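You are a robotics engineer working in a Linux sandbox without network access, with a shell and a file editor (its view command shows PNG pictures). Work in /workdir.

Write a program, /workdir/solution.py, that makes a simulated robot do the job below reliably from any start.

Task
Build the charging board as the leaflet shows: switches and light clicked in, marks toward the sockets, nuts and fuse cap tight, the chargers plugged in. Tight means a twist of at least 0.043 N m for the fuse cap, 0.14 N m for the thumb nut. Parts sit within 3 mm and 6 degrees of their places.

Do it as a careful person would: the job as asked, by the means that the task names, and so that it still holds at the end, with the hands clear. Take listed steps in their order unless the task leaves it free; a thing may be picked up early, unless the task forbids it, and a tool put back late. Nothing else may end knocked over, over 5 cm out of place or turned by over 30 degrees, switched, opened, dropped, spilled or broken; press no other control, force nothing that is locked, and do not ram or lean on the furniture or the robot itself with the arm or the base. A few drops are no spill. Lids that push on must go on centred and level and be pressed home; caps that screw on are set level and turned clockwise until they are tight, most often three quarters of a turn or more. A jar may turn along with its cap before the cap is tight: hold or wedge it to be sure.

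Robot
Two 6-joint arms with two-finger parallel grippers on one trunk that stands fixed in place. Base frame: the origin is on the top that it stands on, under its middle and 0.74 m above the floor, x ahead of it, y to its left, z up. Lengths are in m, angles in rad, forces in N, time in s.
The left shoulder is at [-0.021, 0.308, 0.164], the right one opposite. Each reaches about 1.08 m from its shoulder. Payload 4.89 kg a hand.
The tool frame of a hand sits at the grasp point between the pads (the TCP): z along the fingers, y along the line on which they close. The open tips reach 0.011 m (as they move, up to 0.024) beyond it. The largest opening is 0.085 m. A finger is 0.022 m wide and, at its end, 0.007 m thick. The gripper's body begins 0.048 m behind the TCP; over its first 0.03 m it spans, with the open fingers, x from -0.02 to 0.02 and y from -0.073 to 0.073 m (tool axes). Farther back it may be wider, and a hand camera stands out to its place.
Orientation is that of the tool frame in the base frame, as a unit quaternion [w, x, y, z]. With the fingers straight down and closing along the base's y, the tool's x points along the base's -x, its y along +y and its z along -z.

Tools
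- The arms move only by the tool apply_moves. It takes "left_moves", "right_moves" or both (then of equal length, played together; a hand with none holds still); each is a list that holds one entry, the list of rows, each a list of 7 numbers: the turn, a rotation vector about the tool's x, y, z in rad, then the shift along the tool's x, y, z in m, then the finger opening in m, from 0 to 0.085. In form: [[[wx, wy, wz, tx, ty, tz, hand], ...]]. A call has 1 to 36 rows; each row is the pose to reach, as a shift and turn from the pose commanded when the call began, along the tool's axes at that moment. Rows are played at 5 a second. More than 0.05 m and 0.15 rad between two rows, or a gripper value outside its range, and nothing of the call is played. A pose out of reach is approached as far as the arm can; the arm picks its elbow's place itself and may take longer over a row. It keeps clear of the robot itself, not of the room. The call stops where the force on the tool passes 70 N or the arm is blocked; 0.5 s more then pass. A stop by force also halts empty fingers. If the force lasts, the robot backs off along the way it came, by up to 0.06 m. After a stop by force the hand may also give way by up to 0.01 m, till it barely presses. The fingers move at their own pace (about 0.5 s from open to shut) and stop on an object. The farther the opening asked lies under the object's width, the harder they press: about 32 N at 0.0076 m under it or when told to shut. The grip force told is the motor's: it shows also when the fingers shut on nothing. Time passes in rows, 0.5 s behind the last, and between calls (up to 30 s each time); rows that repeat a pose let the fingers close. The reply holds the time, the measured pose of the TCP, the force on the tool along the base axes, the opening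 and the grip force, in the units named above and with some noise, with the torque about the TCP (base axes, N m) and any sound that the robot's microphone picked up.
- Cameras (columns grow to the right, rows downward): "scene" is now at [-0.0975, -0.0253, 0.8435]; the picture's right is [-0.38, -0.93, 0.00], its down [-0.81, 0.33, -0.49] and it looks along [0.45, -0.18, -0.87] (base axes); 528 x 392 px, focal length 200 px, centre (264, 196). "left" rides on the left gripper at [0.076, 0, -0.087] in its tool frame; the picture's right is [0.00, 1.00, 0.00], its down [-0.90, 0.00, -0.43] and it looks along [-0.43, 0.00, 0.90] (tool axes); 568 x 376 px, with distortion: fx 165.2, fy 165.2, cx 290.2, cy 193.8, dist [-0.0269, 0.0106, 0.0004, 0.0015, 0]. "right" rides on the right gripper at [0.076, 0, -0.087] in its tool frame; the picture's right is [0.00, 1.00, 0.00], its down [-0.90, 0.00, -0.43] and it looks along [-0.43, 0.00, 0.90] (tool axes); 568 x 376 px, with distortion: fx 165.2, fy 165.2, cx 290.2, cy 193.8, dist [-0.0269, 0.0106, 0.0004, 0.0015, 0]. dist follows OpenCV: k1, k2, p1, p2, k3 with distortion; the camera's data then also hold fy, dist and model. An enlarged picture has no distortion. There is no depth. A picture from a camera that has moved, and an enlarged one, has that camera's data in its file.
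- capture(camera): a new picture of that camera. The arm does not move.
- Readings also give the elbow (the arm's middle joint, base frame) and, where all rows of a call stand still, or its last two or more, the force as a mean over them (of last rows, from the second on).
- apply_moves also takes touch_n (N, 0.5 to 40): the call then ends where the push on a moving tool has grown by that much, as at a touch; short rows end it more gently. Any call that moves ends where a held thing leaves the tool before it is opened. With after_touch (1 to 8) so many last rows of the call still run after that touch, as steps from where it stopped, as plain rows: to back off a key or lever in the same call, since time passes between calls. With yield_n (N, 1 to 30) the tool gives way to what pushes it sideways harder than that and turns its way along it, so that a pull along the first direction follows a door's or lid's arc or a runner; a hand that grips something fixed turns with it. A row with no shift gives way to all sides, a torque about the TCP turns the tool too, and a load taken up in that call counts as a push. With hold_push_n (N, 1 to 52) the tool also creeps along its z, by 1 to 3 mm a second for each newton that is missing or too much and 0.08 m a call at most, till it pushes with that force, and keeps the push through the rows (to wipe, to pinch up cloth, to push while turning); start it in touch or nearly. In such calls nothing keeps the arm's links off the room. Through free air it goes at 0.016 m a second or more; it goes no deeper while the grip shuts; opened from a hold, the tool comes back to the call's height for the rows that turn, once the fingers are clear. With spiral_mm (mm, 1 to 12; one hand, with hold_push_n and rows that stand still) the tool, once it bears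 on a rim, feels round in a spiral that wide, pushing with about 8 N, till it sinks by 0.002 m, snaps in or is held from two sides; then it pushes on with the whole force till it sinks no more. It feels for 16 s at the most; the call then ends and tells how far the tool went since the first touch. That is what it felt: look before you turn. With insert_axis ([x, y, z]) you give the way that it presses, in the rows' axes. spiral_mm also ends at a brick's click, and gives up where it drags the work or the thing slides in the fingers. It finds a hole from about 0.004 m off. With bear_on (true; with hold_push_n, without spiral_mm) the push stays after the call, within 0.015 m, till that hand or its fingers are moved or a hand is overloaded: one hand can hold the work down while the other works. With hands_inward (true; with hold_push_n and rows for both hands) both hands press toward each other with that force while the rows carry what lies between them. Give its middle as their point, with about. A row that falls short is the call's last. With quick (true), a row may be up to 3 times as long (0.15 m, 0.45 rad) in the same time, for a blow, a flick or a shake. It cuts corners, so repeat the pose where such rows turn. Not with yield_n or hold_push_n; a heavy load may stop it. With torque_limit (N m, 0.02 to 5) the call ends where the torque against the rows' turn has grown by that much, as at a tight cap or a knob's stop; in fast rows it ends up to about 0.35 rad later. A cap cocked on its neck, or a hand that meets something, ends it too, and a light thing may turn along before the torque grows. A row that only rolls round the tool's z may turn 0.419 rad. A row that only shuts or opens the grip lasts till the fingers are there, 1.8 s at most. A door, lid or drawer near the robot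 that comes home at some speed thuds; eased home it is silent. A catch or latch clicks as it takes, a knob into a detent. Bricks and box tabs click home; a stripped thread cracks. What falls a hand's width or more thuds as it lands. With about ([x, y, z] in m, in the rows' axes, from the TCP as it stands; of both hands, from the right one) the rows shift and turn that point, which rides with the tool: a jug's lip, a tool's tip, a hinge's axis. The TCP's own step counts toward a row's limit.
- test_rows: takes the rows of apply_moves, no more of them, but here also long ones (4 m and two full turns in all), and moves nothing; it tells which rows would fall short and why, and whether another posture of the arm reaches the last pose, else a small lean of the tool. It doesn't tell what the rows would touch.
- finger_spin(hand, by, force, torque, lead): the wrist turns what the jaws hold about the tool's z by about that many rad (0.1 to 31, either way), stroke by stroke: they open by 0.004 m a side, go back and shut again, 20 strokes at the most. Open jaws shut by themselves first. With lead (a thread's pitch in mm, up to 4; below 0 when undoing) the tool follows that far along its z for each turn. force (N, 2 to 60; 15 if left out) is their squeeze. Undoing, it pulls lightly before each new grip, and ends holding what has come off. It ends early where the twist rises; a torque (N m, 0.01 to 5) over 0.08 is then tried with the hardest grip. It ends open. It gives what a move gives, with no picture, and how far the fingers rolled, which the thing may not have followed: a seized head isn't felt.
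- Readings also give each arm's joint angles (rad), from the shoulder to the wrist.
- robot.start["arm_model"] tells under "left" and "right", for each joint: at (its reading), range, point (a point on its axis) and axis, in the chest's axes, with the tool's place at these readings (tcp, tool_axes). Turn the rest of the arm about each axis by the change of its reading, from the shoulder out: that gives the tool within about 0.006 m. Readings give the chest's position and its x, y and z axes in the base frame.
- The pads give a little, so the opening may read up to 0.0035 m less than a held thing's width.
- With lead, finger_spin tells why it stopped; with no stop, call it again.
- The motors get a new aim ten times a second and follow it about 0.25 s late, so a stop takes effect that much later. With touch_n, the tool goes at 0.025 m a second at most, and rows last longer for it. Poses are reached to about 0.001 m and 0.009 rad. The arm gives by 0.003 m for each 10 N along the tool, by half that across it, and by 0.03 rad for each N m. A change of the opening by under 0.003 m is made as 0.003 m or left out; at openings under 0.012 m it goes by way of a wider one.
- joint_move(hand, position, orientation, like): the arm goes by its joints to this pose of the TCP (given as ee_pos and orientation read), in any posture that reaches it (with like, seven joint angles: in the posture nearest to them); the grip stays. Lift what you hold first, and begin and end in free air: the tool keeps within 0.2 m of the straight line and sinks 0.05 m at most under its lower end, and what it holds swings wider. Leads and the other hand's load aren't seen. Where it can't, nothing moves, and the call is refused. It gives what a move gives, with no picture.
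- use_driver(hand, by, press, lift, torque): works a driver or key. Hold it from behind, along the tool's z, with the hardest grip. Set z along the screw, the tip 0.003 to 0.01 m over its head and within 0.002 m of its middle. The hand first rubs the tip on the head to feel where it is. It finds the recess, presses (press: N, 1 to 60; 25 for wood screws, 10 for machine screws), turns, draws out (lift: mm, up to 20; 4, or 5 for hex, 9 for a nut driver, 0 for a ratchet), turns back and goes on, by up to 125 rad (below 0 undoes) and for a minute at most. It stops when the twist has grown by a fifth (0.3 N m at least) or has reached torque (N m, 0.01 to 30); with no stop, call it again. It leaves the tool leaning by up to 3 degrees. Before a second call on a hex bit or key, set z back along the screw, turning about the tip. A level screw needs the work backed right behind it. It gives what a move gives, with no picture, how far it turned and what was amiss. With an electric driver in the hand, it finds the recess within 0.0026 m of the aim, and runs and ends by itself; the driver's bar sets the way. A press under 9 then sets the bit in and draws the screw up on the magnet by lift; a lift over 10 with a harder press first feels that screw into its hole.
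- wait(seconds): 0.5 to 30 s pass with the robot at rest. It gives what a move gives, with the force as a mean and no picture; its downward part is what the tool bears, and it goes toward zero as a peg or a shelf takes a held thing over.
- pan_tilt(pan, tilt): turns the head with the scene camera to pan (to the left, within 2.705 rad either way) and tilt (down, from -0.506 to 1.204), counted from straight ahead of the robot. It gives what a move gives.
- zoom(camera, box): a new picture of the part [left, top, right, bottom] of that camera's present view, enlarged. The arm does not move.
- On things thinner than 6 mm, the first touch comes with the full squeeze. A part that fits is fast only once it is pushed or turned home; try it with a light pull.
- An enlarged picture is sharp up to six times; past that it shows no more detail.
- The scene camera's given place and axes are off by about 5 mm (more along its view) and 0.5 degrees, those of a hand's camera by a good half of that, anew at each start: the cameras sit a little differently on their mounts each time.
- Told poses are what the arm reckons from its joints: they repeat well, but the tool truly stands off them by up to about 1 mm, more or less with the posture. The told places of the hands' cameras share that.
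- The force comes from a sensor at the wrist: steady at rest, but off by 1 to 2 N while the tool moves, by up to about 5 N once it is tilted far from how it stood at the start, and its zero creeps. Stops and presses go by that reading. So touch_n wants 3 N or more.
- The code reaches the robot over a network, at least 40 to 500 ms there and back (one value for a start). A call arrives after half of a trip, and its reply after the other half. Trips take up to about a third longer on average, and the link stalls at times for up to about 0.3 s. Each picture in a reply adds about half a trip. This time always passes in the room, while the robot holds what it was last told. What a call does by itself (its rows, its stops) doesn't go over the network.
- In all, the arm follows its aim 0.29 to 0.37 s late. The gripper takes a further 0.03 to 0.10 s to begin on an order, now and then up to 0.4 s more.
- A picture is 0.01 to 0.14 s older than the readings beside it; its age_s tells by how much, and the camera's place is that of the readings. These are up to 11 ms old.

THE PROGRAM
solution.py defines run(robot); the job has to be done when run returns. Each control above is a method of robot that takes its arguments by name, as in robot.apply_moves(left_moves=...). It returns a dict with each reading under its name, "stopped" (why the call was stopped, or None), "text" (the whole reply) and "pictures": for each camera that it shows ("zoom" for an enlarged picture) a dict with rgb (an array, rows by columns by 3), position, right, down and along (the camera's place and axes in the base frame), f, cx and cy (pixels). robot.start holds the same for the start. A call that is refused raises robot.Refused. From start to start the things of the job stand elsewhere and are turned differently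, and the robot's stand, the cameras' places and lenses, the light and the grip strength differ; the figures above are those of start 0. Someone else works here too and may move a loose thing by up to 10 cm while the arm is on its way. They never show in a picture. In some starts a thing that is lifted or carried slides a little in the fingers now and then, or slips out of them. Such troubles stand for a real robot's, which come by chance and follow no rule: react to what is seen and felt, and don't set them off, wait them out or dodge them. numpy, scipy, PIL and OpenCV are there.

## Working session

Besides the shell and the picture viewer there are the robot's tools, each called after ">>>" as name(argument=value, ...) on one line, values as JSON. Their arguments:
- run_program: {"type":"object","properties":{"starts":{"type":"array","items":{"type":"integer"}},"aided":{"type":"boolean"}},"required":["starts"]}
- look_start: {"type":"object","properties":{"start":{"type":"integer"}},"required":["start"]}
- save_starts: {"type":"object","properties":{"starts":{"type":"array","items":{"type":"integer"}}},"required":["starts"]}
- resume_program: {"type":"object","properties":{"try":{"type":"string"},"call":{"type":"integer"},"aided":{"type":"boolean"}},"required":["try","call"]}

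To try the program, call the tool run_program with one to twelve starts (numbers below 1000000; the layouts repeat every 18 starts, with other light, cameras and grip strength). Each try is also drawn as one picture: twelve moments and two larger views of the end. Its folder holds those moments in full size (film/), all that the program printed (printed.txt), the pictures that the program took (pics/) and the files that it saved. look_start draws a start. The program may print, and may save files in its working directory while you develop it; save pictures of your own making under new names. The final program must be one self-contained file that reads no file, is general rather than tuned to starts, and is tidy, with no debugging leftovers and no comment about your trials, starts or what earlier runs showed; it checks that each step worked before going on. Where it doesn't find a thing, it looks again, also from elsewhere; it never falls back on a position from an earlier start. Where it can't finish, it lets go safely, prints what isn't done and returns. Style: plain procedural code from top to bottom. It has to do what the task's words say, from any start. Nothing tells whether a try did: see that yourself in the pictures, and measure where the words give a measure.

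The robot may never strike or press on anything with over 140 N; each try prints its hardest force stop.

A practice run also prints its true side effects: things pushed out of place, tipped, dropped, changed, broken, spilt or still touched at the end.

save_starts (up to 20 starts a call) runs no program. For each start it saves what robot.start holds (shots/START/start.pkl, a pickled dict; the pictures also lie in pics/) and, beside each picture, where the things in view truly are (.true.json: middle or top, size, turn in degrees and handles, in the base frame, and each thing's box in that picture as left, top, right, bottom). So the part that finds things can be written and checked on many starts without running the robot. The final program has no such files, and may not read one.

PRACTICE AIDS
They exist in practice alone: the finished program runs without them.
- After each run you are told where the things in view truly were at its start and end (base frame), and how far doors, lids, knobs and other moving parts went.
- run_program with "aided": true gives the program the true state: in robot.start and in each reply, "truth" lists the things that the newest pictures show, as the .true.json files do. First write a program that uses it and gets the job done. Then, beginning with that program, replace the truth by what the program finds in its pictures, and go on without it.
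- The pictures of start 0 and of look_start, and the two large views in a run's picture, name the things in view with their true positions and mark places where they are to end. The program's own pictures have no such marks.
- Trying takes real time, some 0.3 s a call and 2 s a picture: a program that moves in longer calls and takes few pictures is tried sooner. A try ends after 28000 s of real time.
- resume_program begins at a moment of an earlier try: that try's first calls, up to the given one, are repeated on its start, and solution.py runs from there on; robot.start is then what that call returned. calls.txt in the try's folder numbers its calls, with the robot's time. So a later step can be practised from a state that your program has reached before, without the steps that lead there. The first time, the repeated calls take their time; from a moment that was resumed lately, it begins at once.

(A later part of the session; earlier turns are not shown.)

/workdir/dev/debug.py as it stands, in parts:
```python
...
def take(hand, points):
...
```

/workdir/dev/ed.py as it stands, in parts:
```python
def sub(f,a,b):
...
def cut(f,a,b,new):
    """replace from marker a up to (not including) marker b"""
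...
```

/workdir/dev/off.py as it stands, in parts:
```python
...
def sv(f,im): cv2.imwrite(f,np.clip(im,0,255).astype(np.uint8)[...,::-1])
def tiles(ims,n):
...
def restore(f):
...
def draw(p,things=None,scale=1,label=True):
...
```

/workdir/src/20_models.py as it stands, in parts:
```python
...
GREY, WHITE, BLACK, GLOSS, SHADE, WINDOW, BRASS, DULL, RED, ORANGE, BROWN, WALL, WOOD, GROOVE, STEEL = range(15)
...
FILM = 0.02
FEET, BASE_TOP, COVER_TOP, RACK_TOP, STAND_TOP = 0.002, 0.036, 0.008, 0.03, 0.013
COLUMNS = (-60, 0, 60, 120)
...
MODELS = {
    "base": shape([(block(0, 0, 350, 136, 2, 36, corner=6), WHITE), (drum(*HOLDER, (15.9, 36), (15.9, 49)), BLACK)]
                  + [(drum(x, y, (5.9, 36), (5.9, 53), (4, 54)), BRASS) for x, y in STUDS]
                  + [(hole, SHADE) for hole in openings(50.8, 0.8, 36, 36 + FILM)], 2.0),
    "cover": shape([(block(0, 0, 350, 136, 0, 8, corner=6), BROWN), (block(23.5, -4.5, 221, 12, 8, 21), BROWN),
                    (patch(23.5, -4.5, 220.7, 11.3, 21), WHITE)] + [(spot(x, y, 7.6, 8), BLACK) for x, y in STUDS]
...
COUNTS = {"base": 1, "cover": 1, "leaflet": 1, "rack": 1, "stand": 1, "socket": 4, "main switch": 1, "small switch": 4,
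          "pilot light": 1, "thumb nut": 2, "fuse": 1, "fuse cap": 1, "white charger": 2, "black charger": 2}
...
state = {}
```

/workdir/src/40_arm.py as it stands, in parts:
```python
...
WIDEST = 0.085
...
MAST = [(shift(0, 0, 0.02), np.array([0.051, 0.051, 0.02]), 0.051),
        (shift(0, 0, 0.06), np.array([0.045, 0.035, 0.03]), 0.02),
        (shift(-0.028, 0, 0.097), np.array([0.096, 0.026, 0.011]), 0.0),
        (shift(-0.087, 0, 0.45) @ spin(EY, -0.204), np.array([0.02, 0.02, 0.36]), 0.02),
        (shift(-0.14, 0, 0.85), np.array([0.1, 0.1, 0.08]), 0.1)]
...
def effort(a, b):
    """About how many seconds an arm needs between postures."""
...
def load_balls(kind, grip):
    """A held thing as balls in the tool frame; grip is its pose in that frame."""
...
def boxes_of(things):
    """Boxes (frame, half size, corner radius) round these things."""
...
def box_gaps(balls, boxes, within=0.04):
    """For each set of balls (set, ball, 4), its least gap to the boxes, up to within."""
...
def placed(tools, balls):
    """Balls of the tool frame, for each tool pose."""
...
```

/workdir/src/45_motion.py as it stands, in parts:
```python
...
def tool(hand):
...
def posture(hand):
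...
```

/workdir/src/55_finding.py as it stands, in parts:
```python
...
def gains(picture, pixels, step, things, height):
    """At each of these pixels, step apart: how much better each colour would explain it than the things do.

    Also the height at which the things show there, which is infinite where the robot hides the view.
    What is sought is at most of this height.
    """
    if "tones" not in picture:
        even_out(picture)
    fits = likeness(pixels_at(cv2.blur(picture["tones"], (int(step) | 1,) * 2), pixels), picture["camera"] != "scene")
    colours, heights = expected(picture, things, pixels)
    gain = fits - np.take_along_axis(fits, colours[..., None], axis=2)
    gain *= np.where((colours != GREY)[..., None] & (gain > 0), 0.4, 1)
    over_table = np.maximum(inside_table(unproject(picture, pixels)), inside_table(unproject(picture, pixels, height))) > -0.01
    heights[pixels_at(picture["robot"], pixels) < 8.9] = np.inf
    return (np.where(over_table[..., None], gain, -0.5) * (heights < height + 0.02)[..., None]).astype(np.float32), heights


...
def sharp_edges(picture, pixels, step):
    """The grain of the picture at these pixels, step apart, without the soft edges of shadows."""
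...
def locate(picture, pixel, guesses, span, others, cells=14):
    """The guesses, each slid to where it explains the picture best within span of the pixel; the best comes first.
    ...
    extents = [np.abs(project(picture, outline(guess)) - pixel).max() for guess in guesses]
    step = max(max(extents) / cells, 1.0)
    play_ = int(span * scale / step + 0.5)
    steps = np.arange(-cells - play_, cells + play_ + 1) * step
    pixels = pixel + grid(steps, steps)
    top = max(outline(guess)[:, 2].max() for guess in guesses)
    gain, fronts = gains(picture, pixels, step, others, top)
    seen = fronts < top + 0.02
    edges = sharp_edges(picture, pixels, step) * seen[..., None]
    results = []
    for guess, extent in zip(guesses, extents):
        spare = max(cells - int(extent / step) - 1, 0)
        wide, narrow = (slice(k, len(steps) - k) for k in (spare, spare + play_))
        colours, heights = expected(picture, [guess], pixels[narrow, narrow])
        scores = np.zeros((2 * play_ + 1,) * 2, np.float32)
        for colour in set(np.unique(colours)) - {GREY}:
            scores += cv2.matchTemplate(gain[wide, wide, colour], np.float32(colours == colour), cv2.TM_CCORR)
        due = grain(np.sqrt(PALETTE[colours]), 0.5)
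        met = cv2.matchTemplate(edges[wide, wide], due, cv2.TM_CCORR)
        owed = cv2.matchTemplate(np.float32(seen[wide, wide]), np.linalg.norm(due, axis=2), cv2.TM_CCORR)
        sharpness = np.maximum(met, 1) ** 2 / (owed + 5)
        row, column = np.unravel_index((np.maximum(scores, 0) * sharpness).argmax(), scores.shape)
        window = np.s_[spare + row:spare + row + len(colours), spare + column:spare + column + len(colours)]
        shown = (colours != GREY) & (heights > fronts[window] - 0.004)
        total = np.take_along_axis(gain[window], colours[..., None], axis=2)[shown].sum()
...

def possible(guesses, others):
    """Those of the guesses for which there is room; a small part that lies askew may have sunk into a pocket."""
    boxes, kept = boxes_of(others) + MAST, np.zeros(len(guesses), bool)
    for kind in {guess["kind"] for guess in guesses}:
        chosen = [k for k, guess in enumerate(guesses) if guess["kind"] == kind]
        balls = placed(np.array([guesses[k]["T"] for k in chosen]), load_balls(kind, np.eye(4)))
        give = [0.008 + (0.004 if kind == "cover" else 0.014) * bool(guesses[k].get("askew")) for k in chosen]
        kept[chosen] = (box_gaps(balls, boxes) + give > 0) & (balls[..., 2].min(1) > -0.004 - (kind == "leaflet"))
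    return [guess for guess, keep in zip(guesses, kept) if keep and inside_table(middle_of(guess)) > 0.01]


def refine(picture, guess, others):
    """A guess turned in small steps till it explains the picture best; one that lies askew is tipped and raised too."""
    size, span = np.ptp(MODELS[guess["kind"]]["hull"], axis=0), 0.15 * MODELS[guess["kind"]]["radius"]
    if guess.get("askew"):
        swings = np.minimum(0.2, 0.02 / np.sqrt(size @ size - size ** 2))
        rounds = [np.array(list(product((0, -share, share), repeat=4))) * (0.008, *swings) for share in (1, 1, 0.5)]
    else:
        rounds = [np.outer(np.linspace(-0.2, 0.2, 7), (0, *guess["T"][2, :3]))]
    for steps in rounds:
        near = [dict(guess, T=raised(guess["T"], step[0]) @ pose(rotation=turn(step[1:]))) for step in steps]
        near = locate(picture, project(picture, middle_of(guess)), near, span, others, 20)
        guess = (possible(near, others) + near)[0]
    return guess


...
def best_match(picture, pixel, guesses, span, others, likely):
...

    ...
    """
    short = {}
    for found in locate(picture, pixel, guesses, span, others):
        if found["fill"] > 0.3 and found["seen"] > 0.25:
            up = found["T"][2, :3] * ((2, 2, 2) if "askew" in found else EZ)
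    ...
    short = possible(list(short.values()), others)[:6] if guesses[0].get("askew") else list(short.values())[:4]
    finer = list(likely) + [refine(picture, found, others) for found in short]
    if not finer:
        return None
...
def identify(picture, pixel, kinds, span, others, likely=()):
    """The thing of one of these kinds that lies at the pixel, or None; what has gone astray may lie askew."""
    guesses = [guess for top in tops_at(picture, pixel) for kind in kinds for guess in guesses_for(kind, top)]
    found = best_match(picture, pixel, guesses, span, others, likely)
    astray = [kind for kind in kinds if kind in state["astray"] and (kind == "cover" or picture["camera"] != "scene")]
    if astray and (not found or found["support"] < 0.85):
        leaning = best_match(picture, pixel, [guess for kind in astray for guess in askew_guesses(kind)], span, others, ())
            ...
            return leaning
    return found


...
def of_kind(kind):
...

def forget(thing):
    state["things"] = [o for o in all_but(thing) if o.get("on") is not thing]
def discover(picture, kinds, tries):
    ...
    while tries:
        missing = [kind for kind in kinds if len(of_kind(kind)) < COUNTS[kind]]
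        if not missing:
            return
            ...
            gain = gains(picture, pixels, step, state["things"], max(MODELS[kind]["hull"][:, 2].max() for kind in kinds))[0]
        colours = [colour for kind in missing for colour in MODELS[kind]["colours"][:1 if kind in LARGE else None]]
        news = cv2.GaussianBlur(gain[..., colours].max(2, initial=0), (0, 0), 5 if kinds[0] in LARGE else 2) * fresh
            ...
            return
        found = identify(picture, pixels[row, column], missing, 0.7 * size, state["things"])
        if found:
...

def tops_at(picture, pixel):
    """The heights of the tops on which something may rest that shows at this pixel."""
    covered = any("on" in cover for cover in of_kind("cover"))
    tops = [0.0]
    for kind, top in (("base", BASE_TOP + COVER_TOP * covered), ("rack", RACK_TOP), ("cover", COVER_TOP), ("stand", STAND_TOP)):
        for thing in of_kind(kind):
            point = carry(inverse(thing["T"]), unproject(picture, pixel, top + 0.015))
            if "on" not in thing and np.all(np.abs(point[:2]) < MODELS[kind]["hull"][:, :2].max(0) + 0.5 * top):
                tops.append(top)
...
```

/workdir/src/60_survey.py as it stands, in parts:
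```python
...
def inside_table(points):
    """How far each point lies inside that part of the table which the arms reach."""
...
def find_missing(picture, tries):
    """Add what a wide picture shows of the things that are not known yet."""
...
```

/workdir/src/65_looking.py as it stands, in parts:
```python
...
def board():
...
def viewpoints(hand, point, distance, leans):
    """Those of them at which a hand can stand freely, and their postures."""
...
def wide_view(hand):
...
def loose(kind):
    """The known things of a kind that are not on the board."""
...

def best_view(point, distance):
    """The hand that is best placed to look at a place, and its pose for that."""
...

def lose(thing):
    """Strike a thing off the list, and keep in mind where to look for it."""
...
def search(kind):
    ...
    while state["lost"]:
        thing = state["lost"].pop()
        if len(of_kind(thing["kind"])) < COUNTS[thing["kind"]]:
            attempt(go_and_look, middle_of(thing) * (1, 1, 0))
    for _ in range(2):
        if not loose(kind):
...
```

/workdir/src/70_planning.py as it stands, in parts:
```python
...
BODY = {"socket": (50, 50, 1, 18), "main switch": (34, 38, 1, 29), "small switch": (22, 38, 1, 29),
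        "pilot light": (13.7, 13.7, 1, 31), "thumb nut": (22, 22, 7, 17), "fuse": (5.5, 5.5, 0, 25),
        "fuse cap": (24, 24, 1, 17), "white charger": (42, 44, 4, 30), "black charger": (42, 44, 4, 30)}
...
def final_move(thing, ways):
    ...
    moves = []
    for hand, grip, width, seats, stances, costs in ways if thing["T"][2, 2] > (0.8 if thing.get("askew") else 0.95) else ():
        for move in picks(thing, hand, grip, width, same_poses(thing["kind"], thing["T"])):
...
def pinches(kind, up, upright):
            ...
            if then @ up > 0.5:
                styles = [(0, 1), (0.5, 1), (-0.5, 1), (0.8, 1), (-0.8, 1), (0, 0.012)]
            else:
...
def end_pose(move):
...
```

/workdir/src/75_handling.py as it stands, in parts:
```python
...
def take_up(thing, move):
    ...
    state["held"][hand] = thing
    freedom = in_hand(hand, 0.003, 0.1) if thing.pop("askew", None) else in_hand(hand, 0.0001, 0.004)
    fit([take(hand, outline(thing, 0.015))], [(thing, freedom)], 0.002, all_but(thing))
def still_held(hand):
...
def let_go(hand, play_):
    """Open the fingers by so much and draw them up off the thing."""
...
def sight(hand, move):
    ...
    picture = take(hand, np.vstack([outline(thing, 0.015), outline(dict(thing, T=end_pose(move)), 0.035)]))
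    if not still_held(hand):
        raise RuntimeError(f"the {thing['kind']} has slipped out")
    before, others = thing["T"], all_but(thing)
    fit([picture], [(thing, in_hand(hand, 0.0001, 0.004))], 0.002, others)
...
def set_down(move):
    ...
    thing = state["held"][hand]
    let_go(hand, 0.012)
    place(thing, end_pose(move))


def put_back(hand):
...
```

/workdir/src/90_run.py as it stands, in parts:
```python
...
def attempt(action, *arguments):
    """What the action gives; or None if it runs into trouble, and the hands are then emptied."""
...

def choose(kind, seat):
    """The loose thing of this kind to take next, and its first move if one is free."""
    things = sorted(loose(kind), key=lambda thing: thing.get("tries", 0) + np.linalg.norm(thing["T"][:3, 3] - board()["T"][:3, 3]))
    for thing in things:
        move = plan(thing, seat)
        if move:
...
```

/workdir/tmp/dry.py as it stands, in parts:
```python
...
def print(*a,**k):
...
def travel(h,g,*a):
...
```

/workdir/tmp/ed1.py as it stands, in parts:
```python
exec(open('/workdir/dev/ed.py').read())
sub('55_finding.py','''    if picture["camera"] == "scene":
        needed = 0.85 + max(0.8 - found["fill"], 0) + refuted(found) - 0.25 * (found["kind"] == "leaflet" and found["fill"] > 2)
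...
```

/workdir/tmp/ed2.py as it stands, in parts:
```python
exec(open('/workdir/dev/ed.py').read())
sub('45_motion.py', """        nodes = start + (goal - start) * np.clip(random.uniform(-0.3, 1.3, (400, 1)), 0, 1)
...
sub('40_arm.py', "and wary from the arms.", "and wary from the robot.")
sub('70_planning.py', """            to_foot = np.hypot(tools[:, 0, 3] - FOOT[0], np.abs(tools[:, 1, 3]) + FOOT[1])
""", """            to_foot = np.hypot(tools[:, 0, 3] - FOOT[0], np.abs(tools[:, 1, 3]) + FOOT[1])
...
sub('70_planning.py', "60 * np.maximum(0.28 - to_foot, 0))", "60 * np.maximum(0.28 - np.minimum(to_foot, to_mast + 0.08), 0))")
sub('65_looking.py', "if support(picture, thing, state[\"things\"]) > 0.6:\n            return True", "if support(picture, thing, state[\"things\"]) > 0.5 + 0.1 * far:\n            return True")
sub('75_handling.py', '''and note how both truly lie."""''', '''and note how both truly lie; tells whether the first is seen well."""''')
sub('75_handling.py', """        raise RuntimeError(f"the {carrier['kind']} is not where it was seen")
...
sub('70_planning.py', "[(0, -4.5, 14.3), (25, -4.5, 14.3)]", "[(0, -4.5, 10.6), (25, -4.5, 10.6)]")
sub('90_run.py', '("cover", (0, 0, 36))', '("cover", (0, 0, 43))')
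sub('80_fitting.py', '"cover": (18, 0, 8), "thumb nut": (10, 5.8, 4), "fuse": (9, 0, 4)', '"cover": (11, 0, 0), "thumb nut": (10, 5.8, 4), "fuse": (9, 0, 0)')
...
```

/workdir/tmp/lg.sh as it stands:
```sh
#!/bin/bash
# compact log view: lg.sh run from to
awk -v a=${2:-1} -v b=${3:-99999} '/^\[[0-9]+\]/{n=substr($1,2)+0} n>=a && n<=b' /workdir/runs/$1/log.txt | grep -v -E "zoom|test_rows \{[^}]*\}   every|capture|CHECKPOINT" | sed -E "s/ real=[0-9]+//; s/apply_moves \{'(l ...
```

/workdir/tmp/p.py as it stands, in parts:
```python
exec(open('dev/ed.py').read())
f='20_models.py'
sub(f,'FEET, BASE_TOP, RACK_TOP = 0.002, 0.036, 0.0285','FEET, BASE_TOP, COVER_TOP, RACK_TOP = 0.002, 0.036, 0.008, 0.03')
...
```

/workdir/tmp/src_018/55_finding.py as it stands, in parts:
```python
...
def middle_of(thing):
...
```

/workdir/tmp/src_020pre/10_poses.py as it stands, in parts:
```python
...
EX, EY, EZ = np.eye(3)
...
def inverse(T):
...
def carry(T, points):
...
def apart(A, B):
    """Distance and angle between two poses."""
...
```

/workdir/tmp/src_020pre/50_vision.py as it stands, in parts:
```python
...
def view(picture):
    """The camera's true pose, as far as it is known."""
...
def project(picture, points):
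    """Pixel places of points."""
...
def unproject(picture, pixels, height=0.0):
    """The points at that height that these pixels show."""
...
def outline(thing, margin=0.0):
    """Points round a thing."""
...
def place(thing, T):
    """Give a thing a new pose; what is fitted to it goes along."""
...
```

View /workdir/tmp/a.png

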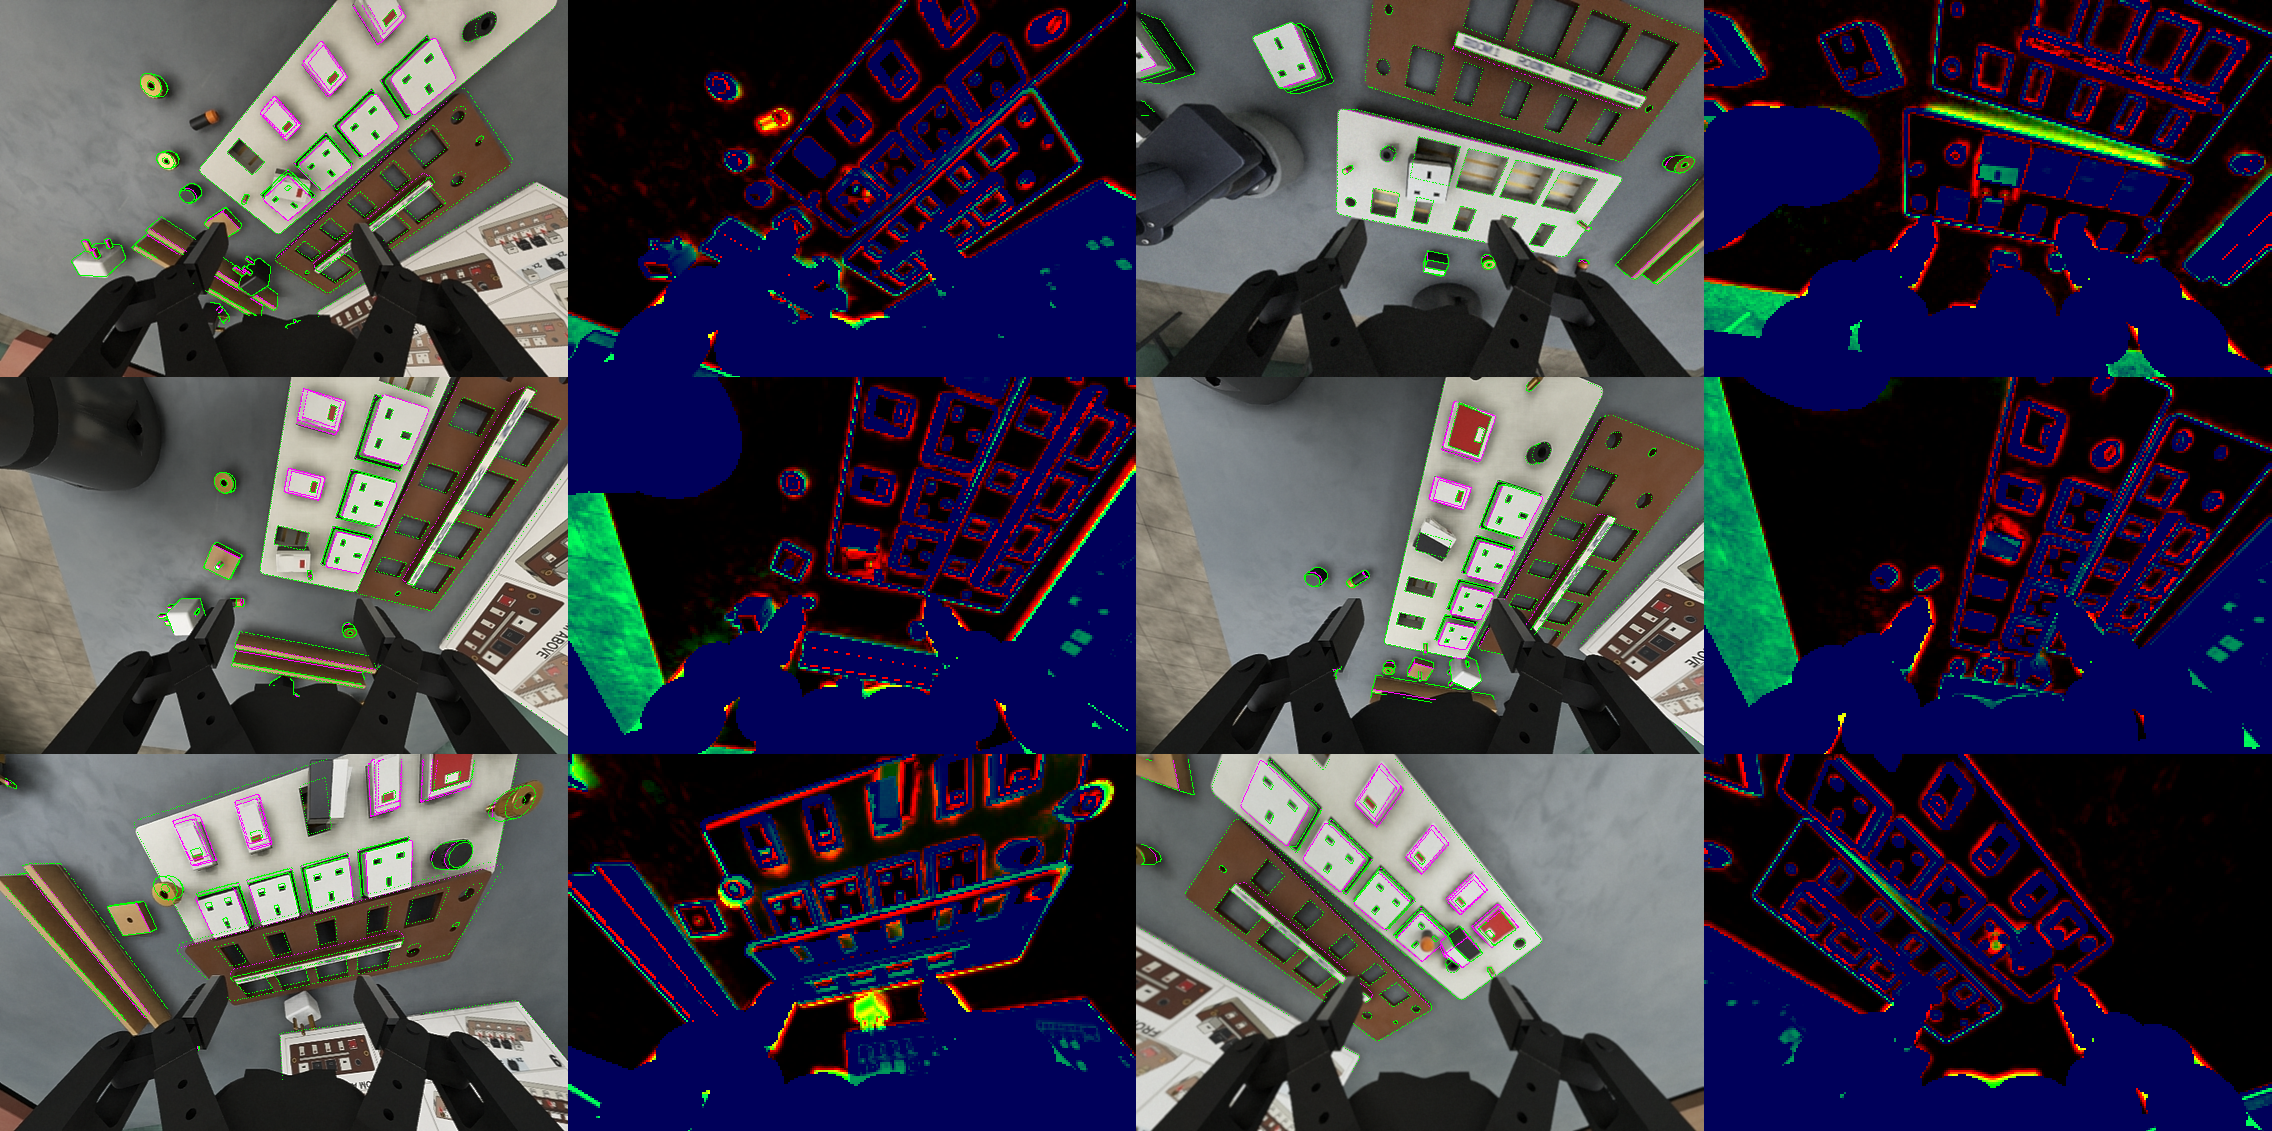

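```bash
cd /workdir; export OMP_NUM_THREADS=1 OPENBLAS_NUM_THREADS=1; cat dev/ed.py; cat > tmp/ed3.py <<'E'
exec(open('/workdir/dev/ed.py').read())
f='55_finding.py'
sub(f,'''    gain *= np.where((colours != GREY)[..., None] & (gain > 0), 0.4, 1)
''','''    gain *= np.where((colours != GREY)[..., None] & (gain > 0), 0.4, 1)
''')
sub(f,'''        scores = np.zeros((2 * play_ + 1,) * 2, np.float32)
''','''        scores = np.zeros((2 * play_ + 1,) * 2, np.float32)
''')
sub(f,'''cv2.matchTemplate(gain[wide, wide, colour], np.float32''','''cv2.matchTemplate(merit[wide, wide, colour], np.float32''')
sub(f,'''    edges = sharp_edges(picture, pixels, step) * seen[..., None]
''','''    edges = sharp_edges(picture, pixels, step) * seen[..., None]
    merit = gain + np.float32(0.3) * (seen & (fronts < top - 0.006))[..., None]
''')
sub(f,'''        if found["fill"] > 0.3 and found["seen"] > 0.25:''','''        if found["fill"] > (-0.2 if outline(found)[:, 2].min() > 0.015 else 0.3) and found["seen"] > 0.25:''')
sub(f,'''    for kind, top in (("base", BASE_TOP + COVER_TOP * covered), ("rack", RACK_TOP), ("cover", COVER_TOP), ("stand", STAND_TOP)):''',
'''    on_board = [("base", top) for top in ((BASE_TOP + COVER_TOP,) if covered else (BASE_TOP, FACE_TOP))]
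    for kind, top in on_board + [("rack", RACK_TOP), ("cover", COVER_TOP), ("stand", STAND_TOP)]:''')
sub('20_models.py','FEET, BASE_TOP, COVER_TOP, RACK_TOP, STAND_TOP = 0.002, 0.036, 0.008, 0.03, 0.013','FEET, BASE_TOP, FACE_TOP, COVER_TOP, RACK_TOP, STAND_TOP = 0.002, 0.036, 0.048, 0.008, 0.03, 0.013')
E
python tmp/ed3.py; cat > tmp/t57.py <<'E'
exec(open('/workdir/dev/off.py').read())
CASES=[('47/0479','small switch',(292,190)),('48/0044','socket',(293,181)),('48/0528','small switch',(293,184)),('49/0351','small switch',(298,163)),('49/0798','white charger',(301,258)),('53/0355','pilot light',(291,189))]
def desc(x): return f"{x['kind']} {middle_of(x).round(3)} up {x['T'][2,:3].round(2)} yaw {np.degrees(np.arctan2(x['T'][1,0],x['T'][0,0])):.0f} "+' '.join(f'{k} {x[k]:.3g}' for k in ('score','fill','seen','support') if k in x)
_pd=pin_down
def pin_down(p,gs,e,o):
    r=_pd(p,gs,e,o); print('    out',len(gs),desc(r),r.get('askew')); LAST.append(r); return r
ims=[]
for c,kind,px in CASES:
    LAST=[]
    d=restore(f'runs/023_start{c}_wide.pkl'); p=d['picture']; state['things']=d['before']
    size=MODELS[kind]['radius']; t=time.time()
    print(c,kind,'tops',tops_at(p,np.array(px,float)))
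    r=identify(p,np.array(px,float)+(8,-6),[kind],float(sys.argv[1]),state['things']); print('  ->',r and desc(r), '%.1fs'%(time.time()-t))
    print('   ',[ (t['centre'],t['tilt'],t['foot_top_z']) for t in d['truth'] or [] if kind.split()[-1] in t['name'] and t['centre'][2]>0.036])
    im=draw(p,[r] if r else LAST[-1:],scale=3,label=False); ims+=[im[px[1]*3-180:px[1]*3+180,px[0]*3-180:px[0]*3+180]]
sv('tmp/a.png',tiles(ims,3))
E
python tmp/t57.py 0.05
```

```text
def sub(f,a,b):
    f='/workdir/src/'+f if not f.startswith(('/','dev','tmp')) else f
    s=open(f).read(); assert s.count(a)==1,(f,a,s.count(a)); open(f,'w').write(s.replace(a,b))
def cut(f,a,b,new):
    """replace from marker a up to (not including) marker b"""
    f='/workdir/src/'+f if not f.startswith(('/','dev','tmp')) else f
    s=open(f).read(); assert s.count(a)==1,(f,a,s.count(a)); i=s.index(a); j=len(s) if b is None else s.index(b,i+1); open(f,'w').write(s[:i]+new+s[j:])
47/0479 small switch tops [0.0, 0.036, 0.048]
    out 3 small switch [ 0.376 -0.331  0.065] up [0. 0. 1.] yaw -12 score 4.38e-05 fill 0.132 seen 1 support 0.952 None
    out 3 small switch [ 0.376 -0.331  0.065] up [0. 0. 1.] yaw -12 score 4.36e-05 fill 0.132 seen 1 support 0.962 None
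  -> small switch [ 0.376 -0.331  0.065] up [0. 0. 1.] yaw -12 score 4.36e-05 fill 0.132 seen 1 support 0.962 0.7s
    [([0.376, -0.331, 0.065], 0, [0.048, 0.082])]
48/0044 socket tops [0.0, 0.036, 0.048]
    out 3 socket [ 0.183 -0.13   0.051] up [0. 0. 1.] yaw -37 score 0.00029 fill 0.212 seen 1 support 0.913 None
    out 5 socket [ 0.183 -0.13   0.051] up [0. 0. 1.] yaw -37 score 0.00029 fill 0.214 seen 1 support 0.908 None
  -> socket [ 0.183 -0.13   0.051] up [0. 0. 1.] yaw -37 score 0.00029 fill 0.214 seen 1 support 0.908 0.7s
    [([0.183, -0.131, 0.051], 0, [0.036, 0.066])]
48/0528 small switch tops [0.0, 0.036, 0.048]
    out 4 small switch [ 0.3   -0.304  0.053] up [0. 0. 1.] yaw -30 score 3.78e-05 fill 0.0244 seen 1 support 0.995 None
    out 3 small switch [ 0.3   -0.304  0.053] up [0. 0. 1.] yaw -30 score 3.78e-05 fill 0.0244 seen 1 support 0.995 None
  -> small switch [ 0.3   -0.304  0.053] up [0. 0. 1.] yaw -30 score 3.78e-05 fill 0.0244 seen 1 support 0.995 0.7s
    [([0.3, -0.303, 0.053], 0, [0.036, 0.07])]
49/0351 small switch tops [0.0, 0.036, 0.048]
    out 2 small switch [ 0.329 -0.362  0.047] up [1. 0. 0.] yaw -59 score 9.95e-05 fill 0.233 seen 1 support 0.933 None
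    out 3 small switch [ 0.329 -0.362  0.047] up [1. 0. 0.] yaw -59 score 9.88e-05 fill 0.227 seen 1 support 0.937 None
  -> small switch [ 0.329 -0.362  0.047] up [1. 0. 0.] yaw -59 score 9.88e-05 fill 0.227 seen 1 support 0.937 0.6s
    [([0.328, -0.363, 0.047], 90, [0.036, 0.058])]
49/0798 white charger tops [0.0]
    out 3 white charger [ 0.57  -0.237  0.028] up [-0.  0. -1.] yaw -108 score 0.000473 fill 2.97 seen 1 support 0.655 None
    out 5 white charger [ 0.57  -0.237  0.028] up [-0.  0. -1.] yaw -108 score 0.000456 fill 2.97 seen 1 support 0.658 None
    out 6 white charger [ 0.569 -0.237  0.03 ] up [ 0.88 -0.46 -0.11] yaw 148 score 0.00112 fill 2.89 seen 1 support 0.615 True
    out 5 white charger [ 0.57  -0.237  0.029] up [ 0.88 -0.46 -0.13] yaw 149 score 0.00117 fill 2.91 seen 1 support 0.622 True
  -> white charger [ 0.57  -0.237  0.028] up [-0.  0. -1.] yaw -108 score 0.000456 fill 2.97 seen 1 support 0.658 11.9s
    []
53/0355 pilot light tops [0.0, 0.036, 0.048]
    out 4 pilot light [0.432 0.36  0.053] up [0. 0. 1.] yaw -12 score 1.24e-05 fill 0.798 seen 0.902 support 0.867 None
    out 3 pilot light [0.432 0.36  0.053] up [0. 0. 1.] yaw -12 score 1.23e-05 fill 0.799 seen 0.902 support 0.857 None
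  -> pilot light [0.432 0.36  0.053] up [0. 0. 1.] yaw -12 score 1.23e-05 fill 0.799 seen 0.902 support 0.857 0.4s
    [([0.427, 0.361, 0.066], 0, [0.048, 0.083])]
```

View /workdir/tmp/a.png

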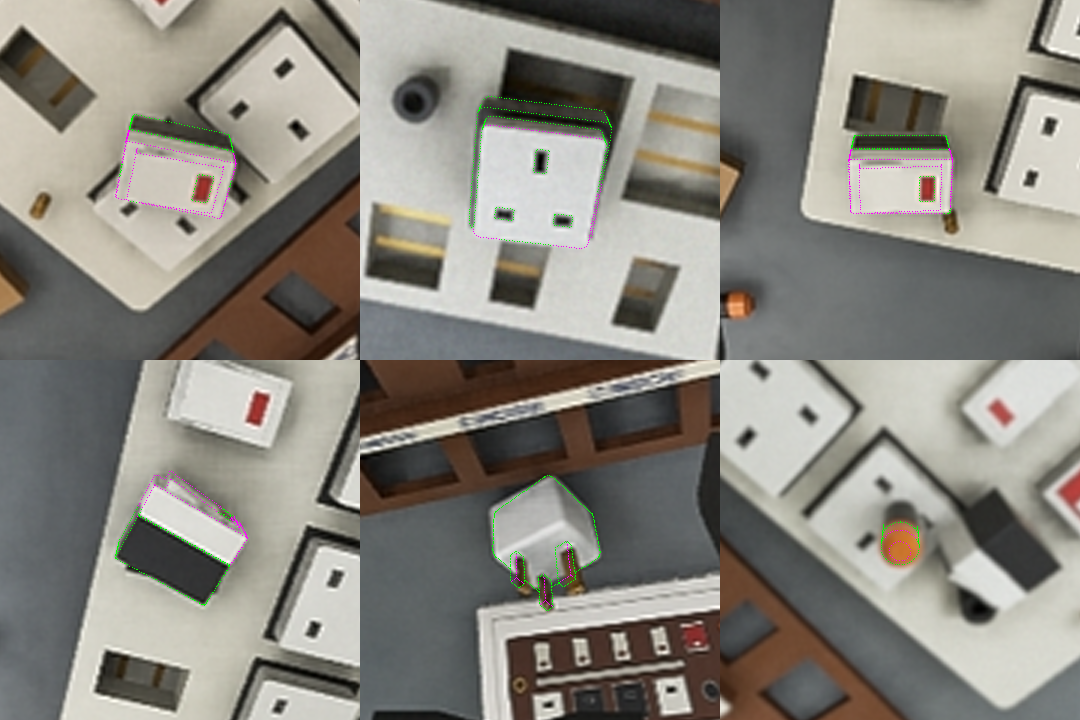

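```bash
cd /workdir; export OMP_NUM_THREADS=1 OPENBLAS_NUM_THREADS=1; cat > tmp/ed4.py <<'E'
exec(open('/workdir/dev/ed.py').read())
f='55_finding.py'
cut(f,'def possible(guesses, others):','def refine(','''def possible(guesses, others):
    """Those of the guesses that have room and rest on something; a small part that lies askew may have sunk into a pocket."""
    bases, rest = (boxes_of([o for o in others if (o["kind"] == "base") == wanted]) for wanted in (True, False))
    kept = np.zeros(len(guesses), bool)
    for kind in {guess["kind"] for guess in guesses}:
        chosen = [k for k, guess in enumerate(guesses) if guess["kind"] == kind]
        balls = placed(np.array([guesses[k]["T"] for k in chosen]), load_balls(kind, np.eye(4)))
        askew = np.array([bool(guesses[k].get("askew")) for k in chosen])
        gaps = np.array([box_gaps(balls, bases), box_gaps(balls, rest + MAST), (balls[..., 2] - balls[..., 3]).min(1)])
        gaps[0] += 0.01 * (askew & (gaps[0] < -0.005) & (gaps[2] > 0.012) & (kind != "cover"))
        kept[chosen] = (kind == "leaflet" and gaps[:2].min(0) > -0.008) | (np.abs(gaps.min(0)) < 0.008 + 0.004 * askew)
    return [guess for guess, keep in zip(guesses, kept) if keep and inside_table(middle_of(guess)) > 0.01]


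''')
cut(f,'    short = {}\n','    finer = list(likely)','''    short, askew = {}, guesses[0].get("askew")
    for found in locate(picture, pixel, guesses, span, others):
        on_top = picture["camera"] != "scene" and outline(found)[:, 2].min() > 0.015
        if found["fill"] > (-0.2 if on_top else 0.3) and found["seen"] > (0.6 if askew and found["kind"] != "cover" else 0.25):
            up = found["T"][2, :3] * ((2, 2, 2) if askew else EZ)
            short.setdefault((found["kind"], *np.round(up), round(found["T"][2, 3] / 0.012)), found)
    short = possible(list(short.values()), others)[:6 if askew else 4]
''')
sub(f,'for top in tops_at(picture, pixel) for kind','for top in tops_at(picture, pixel, span) for kind')
sub(f,'''    astray = [kind for kind in kinds if kind in state["astray"] and (kind == "cover" or picture["camera"] != "scene")]
''','''    close = np.linalg.norm(unproject(picture, pixel) - view(picture)[:3, 3]) < 0.42
    astray = [kind for kind in kinds if kind in state["astray"] and (kind == "cover" or close)]
''')
sub(f,'''def tops_at(picture, pixel):
    """The heights of the tops on which something may rest that shows at this pixel."""''','''def tops_at(picture, pixel, span):
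    """The heights of the tops on which something may rest that shows within span of this pixel."""''')
sub(f,'.max(0) + 0.5 * top):','.max(0) + span):')
f='65_looking.py'
cut(f,'def best_view(point, distance):','def lose(thing):','''def best_view(point, distance, unlike=()):
    """The hand that is best placed to look at a place, and its pose for that, which is to differ from the poses unlike."""
    views = [(effort(stance, posture(hand)) + 5 * T[2, 2] + 10 * (hand not in state["adjusted"])
              - 5 * min([apart(T, before)[1] for before in unlike] + [1.5]), hand, T)
             for hand in HANDS for T, stance in zip(*viewpoints(hand, point, distance, (0, 0.5)))]
    if not views:
        raise RuntimeError("no hand gets a view of the place")
    return min(views, key=lambda choice: choice[0])[1:]


def go_and_look(point, unlike=()):
    """Bring a hand's camera over a place, and note what is new there; gives the hand."""
    hand, goal = best_view(point, 0.16, unlike)
    if of_kind("base") and hand not in state["adjusted"]:
        attempt(adjust_camera, hand)
    state["opening"][hand] = WIDEST
    travel(hand, goal)
    find_missing(wide_view(hand), 6)
    return hand


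def missing(kind):
    return len(of_kind(kind)) < COUNTS[kind]


def comb(hand, kind, point):
    """Look in an enlarged picture for a missing part near a point; on the board it stands out too little for a wide one."""
    if missing(kind) and kind in BODY:
        picture = take(hand, point + 0.11 * np.array([EX, -EX, EY, -EY]))
        found = identify(picture, project(picture, point), [kind], 0.065, state["things"])
        state["things"] += [found] if found else []


def retrace(thing):
    """Look for a thing where it was lost, from several sides; and, if it was lost there, all over the board."""
    kind, point, taken = thing["kind"], middle_of(thing) * (1, 1, 0) + 0.03 * EZ, []
    points = [point] * (3 if thing.get("fell") else 1)
    for base in of_kind("base") if thing.get("fell") else ():
        if np.all(np.abs(carry(inverse(base["T"]), point)[:2]) < (0.25, 0.14)):
            points += list(carry(base["T"], [(x, 0, 0.05) for x in (-0.11, 0, 0.11)]))
    for point in points:
        if missing(kind):
            hand = go_and_look(point * (1, 1, 0), taken[-2:])
            taken.append(tool(hand))
            comb(hand, kind, point)


''')
sub(f,'''        thing = state["lost"].pop()
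        if len(of_kind(thing["kind"])) < COUNTS[thing["kind"]]:
            attempt(go_and_look, middle_of(thing) * (1, 1, 0))
''','''        attempt(retrace, state["lost"].pop())
''')
cut(f,'def missing(kind):','def comb(','')
f='55_finding.py'
sub(f,'def forget(thing):','''def missing(kind):
    return len(of_kind(kind)) < COUNTS[kind]


def forget(thing):''')
sub(f,'''        missing = [kind for kind in kinds if len(of_kind(kind)) < COUNTS[kind]]
        if not missing:''','''        sought = [kind for kind in kinds if missing(kind)]
        if not sought:''')
sub(f,'for kind in missing for colour','for kind in sought for colour')
sub(f,'pixels[row, column], missing, 0.7','pixels[row, column], sought, 0.7')
f='75_handling.py'
sub(f,'thing.pop("askew", None) else','thing.get("askew") else')
sub(f,'''    let_go(hand, 0.012)
    place(thing, end_pose(move))
''','''    let_go(hand, 0.012)
    place(thing, end_pose(move))
    thing["askew"] = False
''')
sub(f,'''    if not still_held(hand):
        lose(thing)''','''    if not still_held(hand):
        thing["fell"] = True
        lose(thing)''')
f='70_planning.py'
sub(f,'(-0.8, 1), (0, 0.012)]','(-0.8, 1), (0, 0.012), (0, 0.009)]')
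f='90_run.py'
cut(f,'def choose(kind, seat):','    for thing in things:','''def choose(kind, seat):
    """The loose thing of this kind to take next, and its first move if one is free; one that lies on the board goes first."""
    things = [thing for thing in loose(kind) if outline(thing)[:, 2].min() > 0.012] or loose(kind)
    things.sort(key=lambda thing: thing.get("tries", 0) + np.linalg.norm(thing["T"][:3, 3] - board()["T"][:3, 3]))
''')
E
python tmp/ed4.py; python tmp/t57.py 0.065 | grep -v "  out"; cat tmp/t3.py; (time python tmp/t3.py $(cat tmp/ovs.txt)) 2>&1 | tail -40
```

```text
exec(open('/workdir/dev/off.py').read())
cv2.setNumThreads(1)
_id=identify
def identify(picture,pixel,guesses,span,others):
    r=_id(picture,pixel,guesses,span,others)
    if r is None: rej.append(pixel)
    return r
for f in sys.argv[1:]:
    d=restore(f); p=d["picture"]; rej=[]; state["things"]=[]; state["gone"]=[]; p["robot"]=robot_depth(p); n=int(f.split('_start')[1].split('/')[0])%18
    if not isinstance(state['table'],tuple):
        raw=dict(rgb=cv2.resize(p['rgb'],None,fx=1/3,fy=1/3,interpolation=cv2.INTER_AREA),f=p['f']/3,cx=(p['centre'][0]+.5)/3,cy=(p['centre'][1]+.5)/3,position=p['told'][:3,3],right=p['told'][:3,0],down=p['told'][:3,1],along=p['told'][:3,2]); find_table(prepare('scene',raw))
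    t=time.time(); update_from(p)
    print(n,'%.1f'%(time.time()-t),'rej',len(rej),'missing',{k:COUNTS[k]-len(of_kind(k)) for k in COUNTS if len(of_kind(k))<COUNTS[k]},flush=True)
    pickle.dump(dict(state),open(f'/workdir/tmp/st/{n}.pkl','wb'))
    tr=true_things(n)+(d.get('truth') or [])
    for t in state['things']:
        if t['kind']=='fuse': continue
        c=[x for x in tr if NAMES.get(x['name'],x['name']) in t['kind'] and (t['kind'] not in CHARGERS or np.linalg.norm(x['centre']-middle_of(t))<0.05) and x['name']!='fuse']
        x=min(c,key=lambda x:np.linalg.norm(x['centre']-middle_of(t))) if c else None
        R=t['T'][:3,:3]; yaw=np.degrees(np.arctan2(R[1,0],R[0,0]) if abs(R[2,2])>.9 else np.arctan2(-R[1,2],-R[0,2]))
        odd=(t['support']<0.7 and t['kind'] not in LARGE) or t['fill']<1.2 or (x is not None and (np.linalg.norm(middle_of(t)-x['centre'])>0.025 or abs(np.degrees(np.arccos(R[2,2]))-x['tilt'])>5 or (x['tilt']==0 and t['kind'] not in ROUND and abs((yaw-x['yaw']+180)%360-180)>5))) or (x is None and t['kind'] in CHARGERS and R[2,0]<.9) or (t['kind']=='small switch' and R[2,0]<.9)
        if odd or len(sys.argv)<3: print('  %-14s'%t['kind'],middle_of(t),'up',R[2].round().astype(int),'score %.1f fill %.2f seen %.2f sup %.2f'%(t['score']*1e4,t['fill'],t['seen'],t['support']), '' if x is None else 'err %s dyaw %.0f tilt %s'%(((middle_of(t)-x['centre'])*1e3).round(),(yaw-x['yaw']+180)%360-180,x['tilt']))
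    im=draw(p)
    for q in rej: cv2.circle(im,(int(q[0]),int(q[1])),6,(255,0,0),2)
    sv(f'/workdir/tmp/st/{n}.jpg',im)
Still running in the background as job /tmp/bash_jobs.1000/217bca4cfc10 (pid 10181).Traceback (most recent call last):
  File "/workdir/tmp/t57.py", line 12, in <module>
    print(c,kind,'tops',tops_at(p,np.array(px,float)))
                        ~~~~~~~^^^^^^^^^^^^^^^^^^^^^^
TypeError: tops_at() missing 1 required positional argument: 'span'
```

```bash
cd /workdir; wc -w tmp/ovs.txt; ls -lt tmp/st | head -5; top -bn1 | head -15
```

```text
18 tmp/ovs.txt
total 8520
-rw-r--r-- 1 agent agent 496624 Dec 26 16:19 16.jpg
-rw-r--r-- 1 agent agent  13317 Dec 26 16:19 16.pkl
-rw-r--r-- 1 agent agent 439887 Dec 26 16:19 15.jpg
-rw-r--r-- 1 agent agent  13317 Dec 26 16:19 15.pkl
top - 16:19:45 up  9:39,  0 users,  load average: 1.00, 0.90, 0.68
Tasks: 84 total, 2 running, 82 sleep, 0 d-sleep, 0 stopped, 0 zombie
%Cpu(s): 48.8 us,  0.0 sy,  0.0 ni, 46.3 id,  2.4 wa,  0.0 hi,  0.0 si,  2.4 st 
MiB Mem :   3984.7 total,   3292.4 free,    625.2 used,    305.7 buff/cache     
MiB Swap:      0.0 total,      0.0 free,      0.0 used.   3359.5 avail Mem 

  PID USER      PR  NI    VIRT    RES    SHR S  %CPU  %MEM     TIME+ COMMAND
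10191 agent     20   0  645100 343200  58132 R  94.2   8.4   9:45.78 python3.13
    1 root      10 -10   67572  15244  10072 S   0.0   0.4   1:49.27 process_a+
    2 root      20   0       0      0      0 S   0.0   0.0   0:00.00 kthreadd
    3 root      20   0       0      0      0 S   0.0   0.0   0:00.00 pool_work+
    4 root       0 -20       0      0      0 I   0.0   0.0   0:00.00 kworker/R+
    5 root       0 -20       0      0      0 I   0.0   0.0   0:00.00 kworker/R+
    6 root       0 -20       0      0      0 I   0.0   0.0   0:00.00 kworker/R+
    7 root       0 -20       0      0      0 I   0.0   0.0   0:00.00 kworker/R+
```

```bash
cd /workdir; W=260 tmp/lg.sh 023_start47 385 410; ls runs/023_start47/039*
```

```text
[385] t=971.7 r3} p=[ 0.2676 -0.2989 0.1095] F=[-0.7, -0.5, -0.1] o=0.0601 g=0.1 
 proud small switch -0.3 sup 1.00 TRUE d=[-0.4 1. -0. ] z=[0.018, 0.052] tilt=0
 STEP 7 (small switch, (60, -37, 18))
 PRINT small switch at (60, -37) mm
 plan small switch [ 0.0718 -0.0623 0.011 ] 0.7s None
 plan small switch [-0.035 0.1196 0.011 ] 0.7s (left, [0.22, -0.04, 0.0], tilt 45, up then 1, w 38 o 54 cost 9.3)
[388] t=981.9 l28} p=[-0.0451 0.1202 0.097 ] F=[-1.9, 3.1, -1.5] o=0.0539 g=0.0 
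 inspect small switch True at [-0.0356 0.1204 0.011 ] up [1. 0. 0.] moved [0. 0.76 0.62] rot [0.05 0. 0. ] sup 0.84
 plan small switch [-0.0356 0.1204 0.011 ] 0.7s (left, [0.22, -0.04, 0.0], tilt 45, up then 1, w 38 o 54 cost 3.1)
[391] t=988.7 l6, touch_n: 5.0} p=[-0.0431 0.1209 0.0284] F=[-1.9, 2.4, -1.4] o=0.0539 g=0.1 
[392] t=990.8 l1} p=[-0.0434 0.1208 0.028 ] F=[-2.0, 2.7, -1.6] o=0.0381 g=32.0 
 took small switch in hand [-1.71 -0.08 -1.05] rot [ 0. 0. -0.01] sup 0.21 TRUE d=[ 2.1 0.2 -0.1] z=[0.0, 0.022] tilt=90
[395] t=999.3 l29} p=[ 0.209 -0.0283 0.1057] F=[-1.8, 0.2, -3.1] o=0.0381 g=31.5 
 sight small switch in hand [ 14.43 -0.08 -12.37] rot [ -0. -19.55 0.02] sup 0.76 
[397] t=1005.8 l10, touch_n: 3.0} p=[ 0.2222 -0.0424 0.033 ] F=[-1.8, 0.7, -0.6] o=0.0381 g=32.2 TOUCH row 9
 off [-1.58 0.27 12.74] rot [-0.08 0.03 -0.08]
[398] t=1007.4 l3, touch_n: 3.0} p=[ 0.2215 -0.0411 0.0332] F=[-1.4, -0.1, -1.1] o=0.0381 g=31.8 TOUCH row 2
 off [-0.16 -0.16 12.94] rot [-0.08 0.03 -0.08]
 PRINT trouble: the resting place is taken
[400] t=1015.3 l29} p=[-0.0461 0.1211 0.1072] F=[-2.0, 3.1, -1.5] o=0.0381 g=31.6 
[401] t=1020.2 l7, touch_n: 3.0} p=[-0.0458 0.1204 0.0281] F=[-2.2, 2.8, -0.6] o=0.0381 g=31.9 TOUCH row 7
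 off [287.26 60.82 22.97] rot [ -81.42 -32.97 -115.21]
[402] t=1021.7 l1} p=[-0.0458 0.1204 0.028 ] F=[-2.2, 2.8, -1.7] o=0.0499 g=0.0 
[403] t=1023.4 l3} p=[-0.0459 0.1208 0.0731] F=[-2.6, 2.4, -1.7] o=0.0499 g=0.1 
 plan small switch [ 0.0718 -0.0623 0.011 ] 0.7s None
 plan small switch [-0.0422 0.1205 0.0286] 1.0s (left, [-0.14, -0.2, 0.0], tilt 28, up then 1, w 38 o 54 cost 1.7)
[405] t=1028.1 l7} p=[-0.0495 0.1197 0.1017] F=[-1.8, 1.6, -1.3] o=0.0539 g=0.0 
 inspect small switch True at [-0.0376 0.1204 0.011 ] up [1. 0. 0.] moved [-9.46 -0.06 -9.2 ] rot [ 0.02 -19.37 0.33] sup 0.83
 plan small switch [-0.0376 0.1204 0.011 ] 0.7s (left, [0.26, 0.0, 0.0], tilt 45, up then 1, w 38 o 54 cost 3.6)
[408] t=1035.6 l8, touch_n: 5.0} p=[-0.0459 0.1211 0.027 ] F=[-2.2, 2.4, -1.4] o=0.0539 g=0.1 
[409] t=1037.7 l1} p=[-0.046 0.1211 0.0271] F=[-2.5, 2.6, -1.3] o=0.0381 g=32.1 
 took small switch in hand [ 0.36 0.1 -1.3 ] rot [ 0.02 -0.02 -0.08] sup 0.80 TRUE d=[ 0.9 0.1 -0.8] z=[0.0, 0.022] tilt=90
runs/023_start47/0393_took.jpg
runs/023_start47/0393_took.pkl
runs/023_start47/0396_sight.jpg
runs/023_start47/0396_sight.pkl
```

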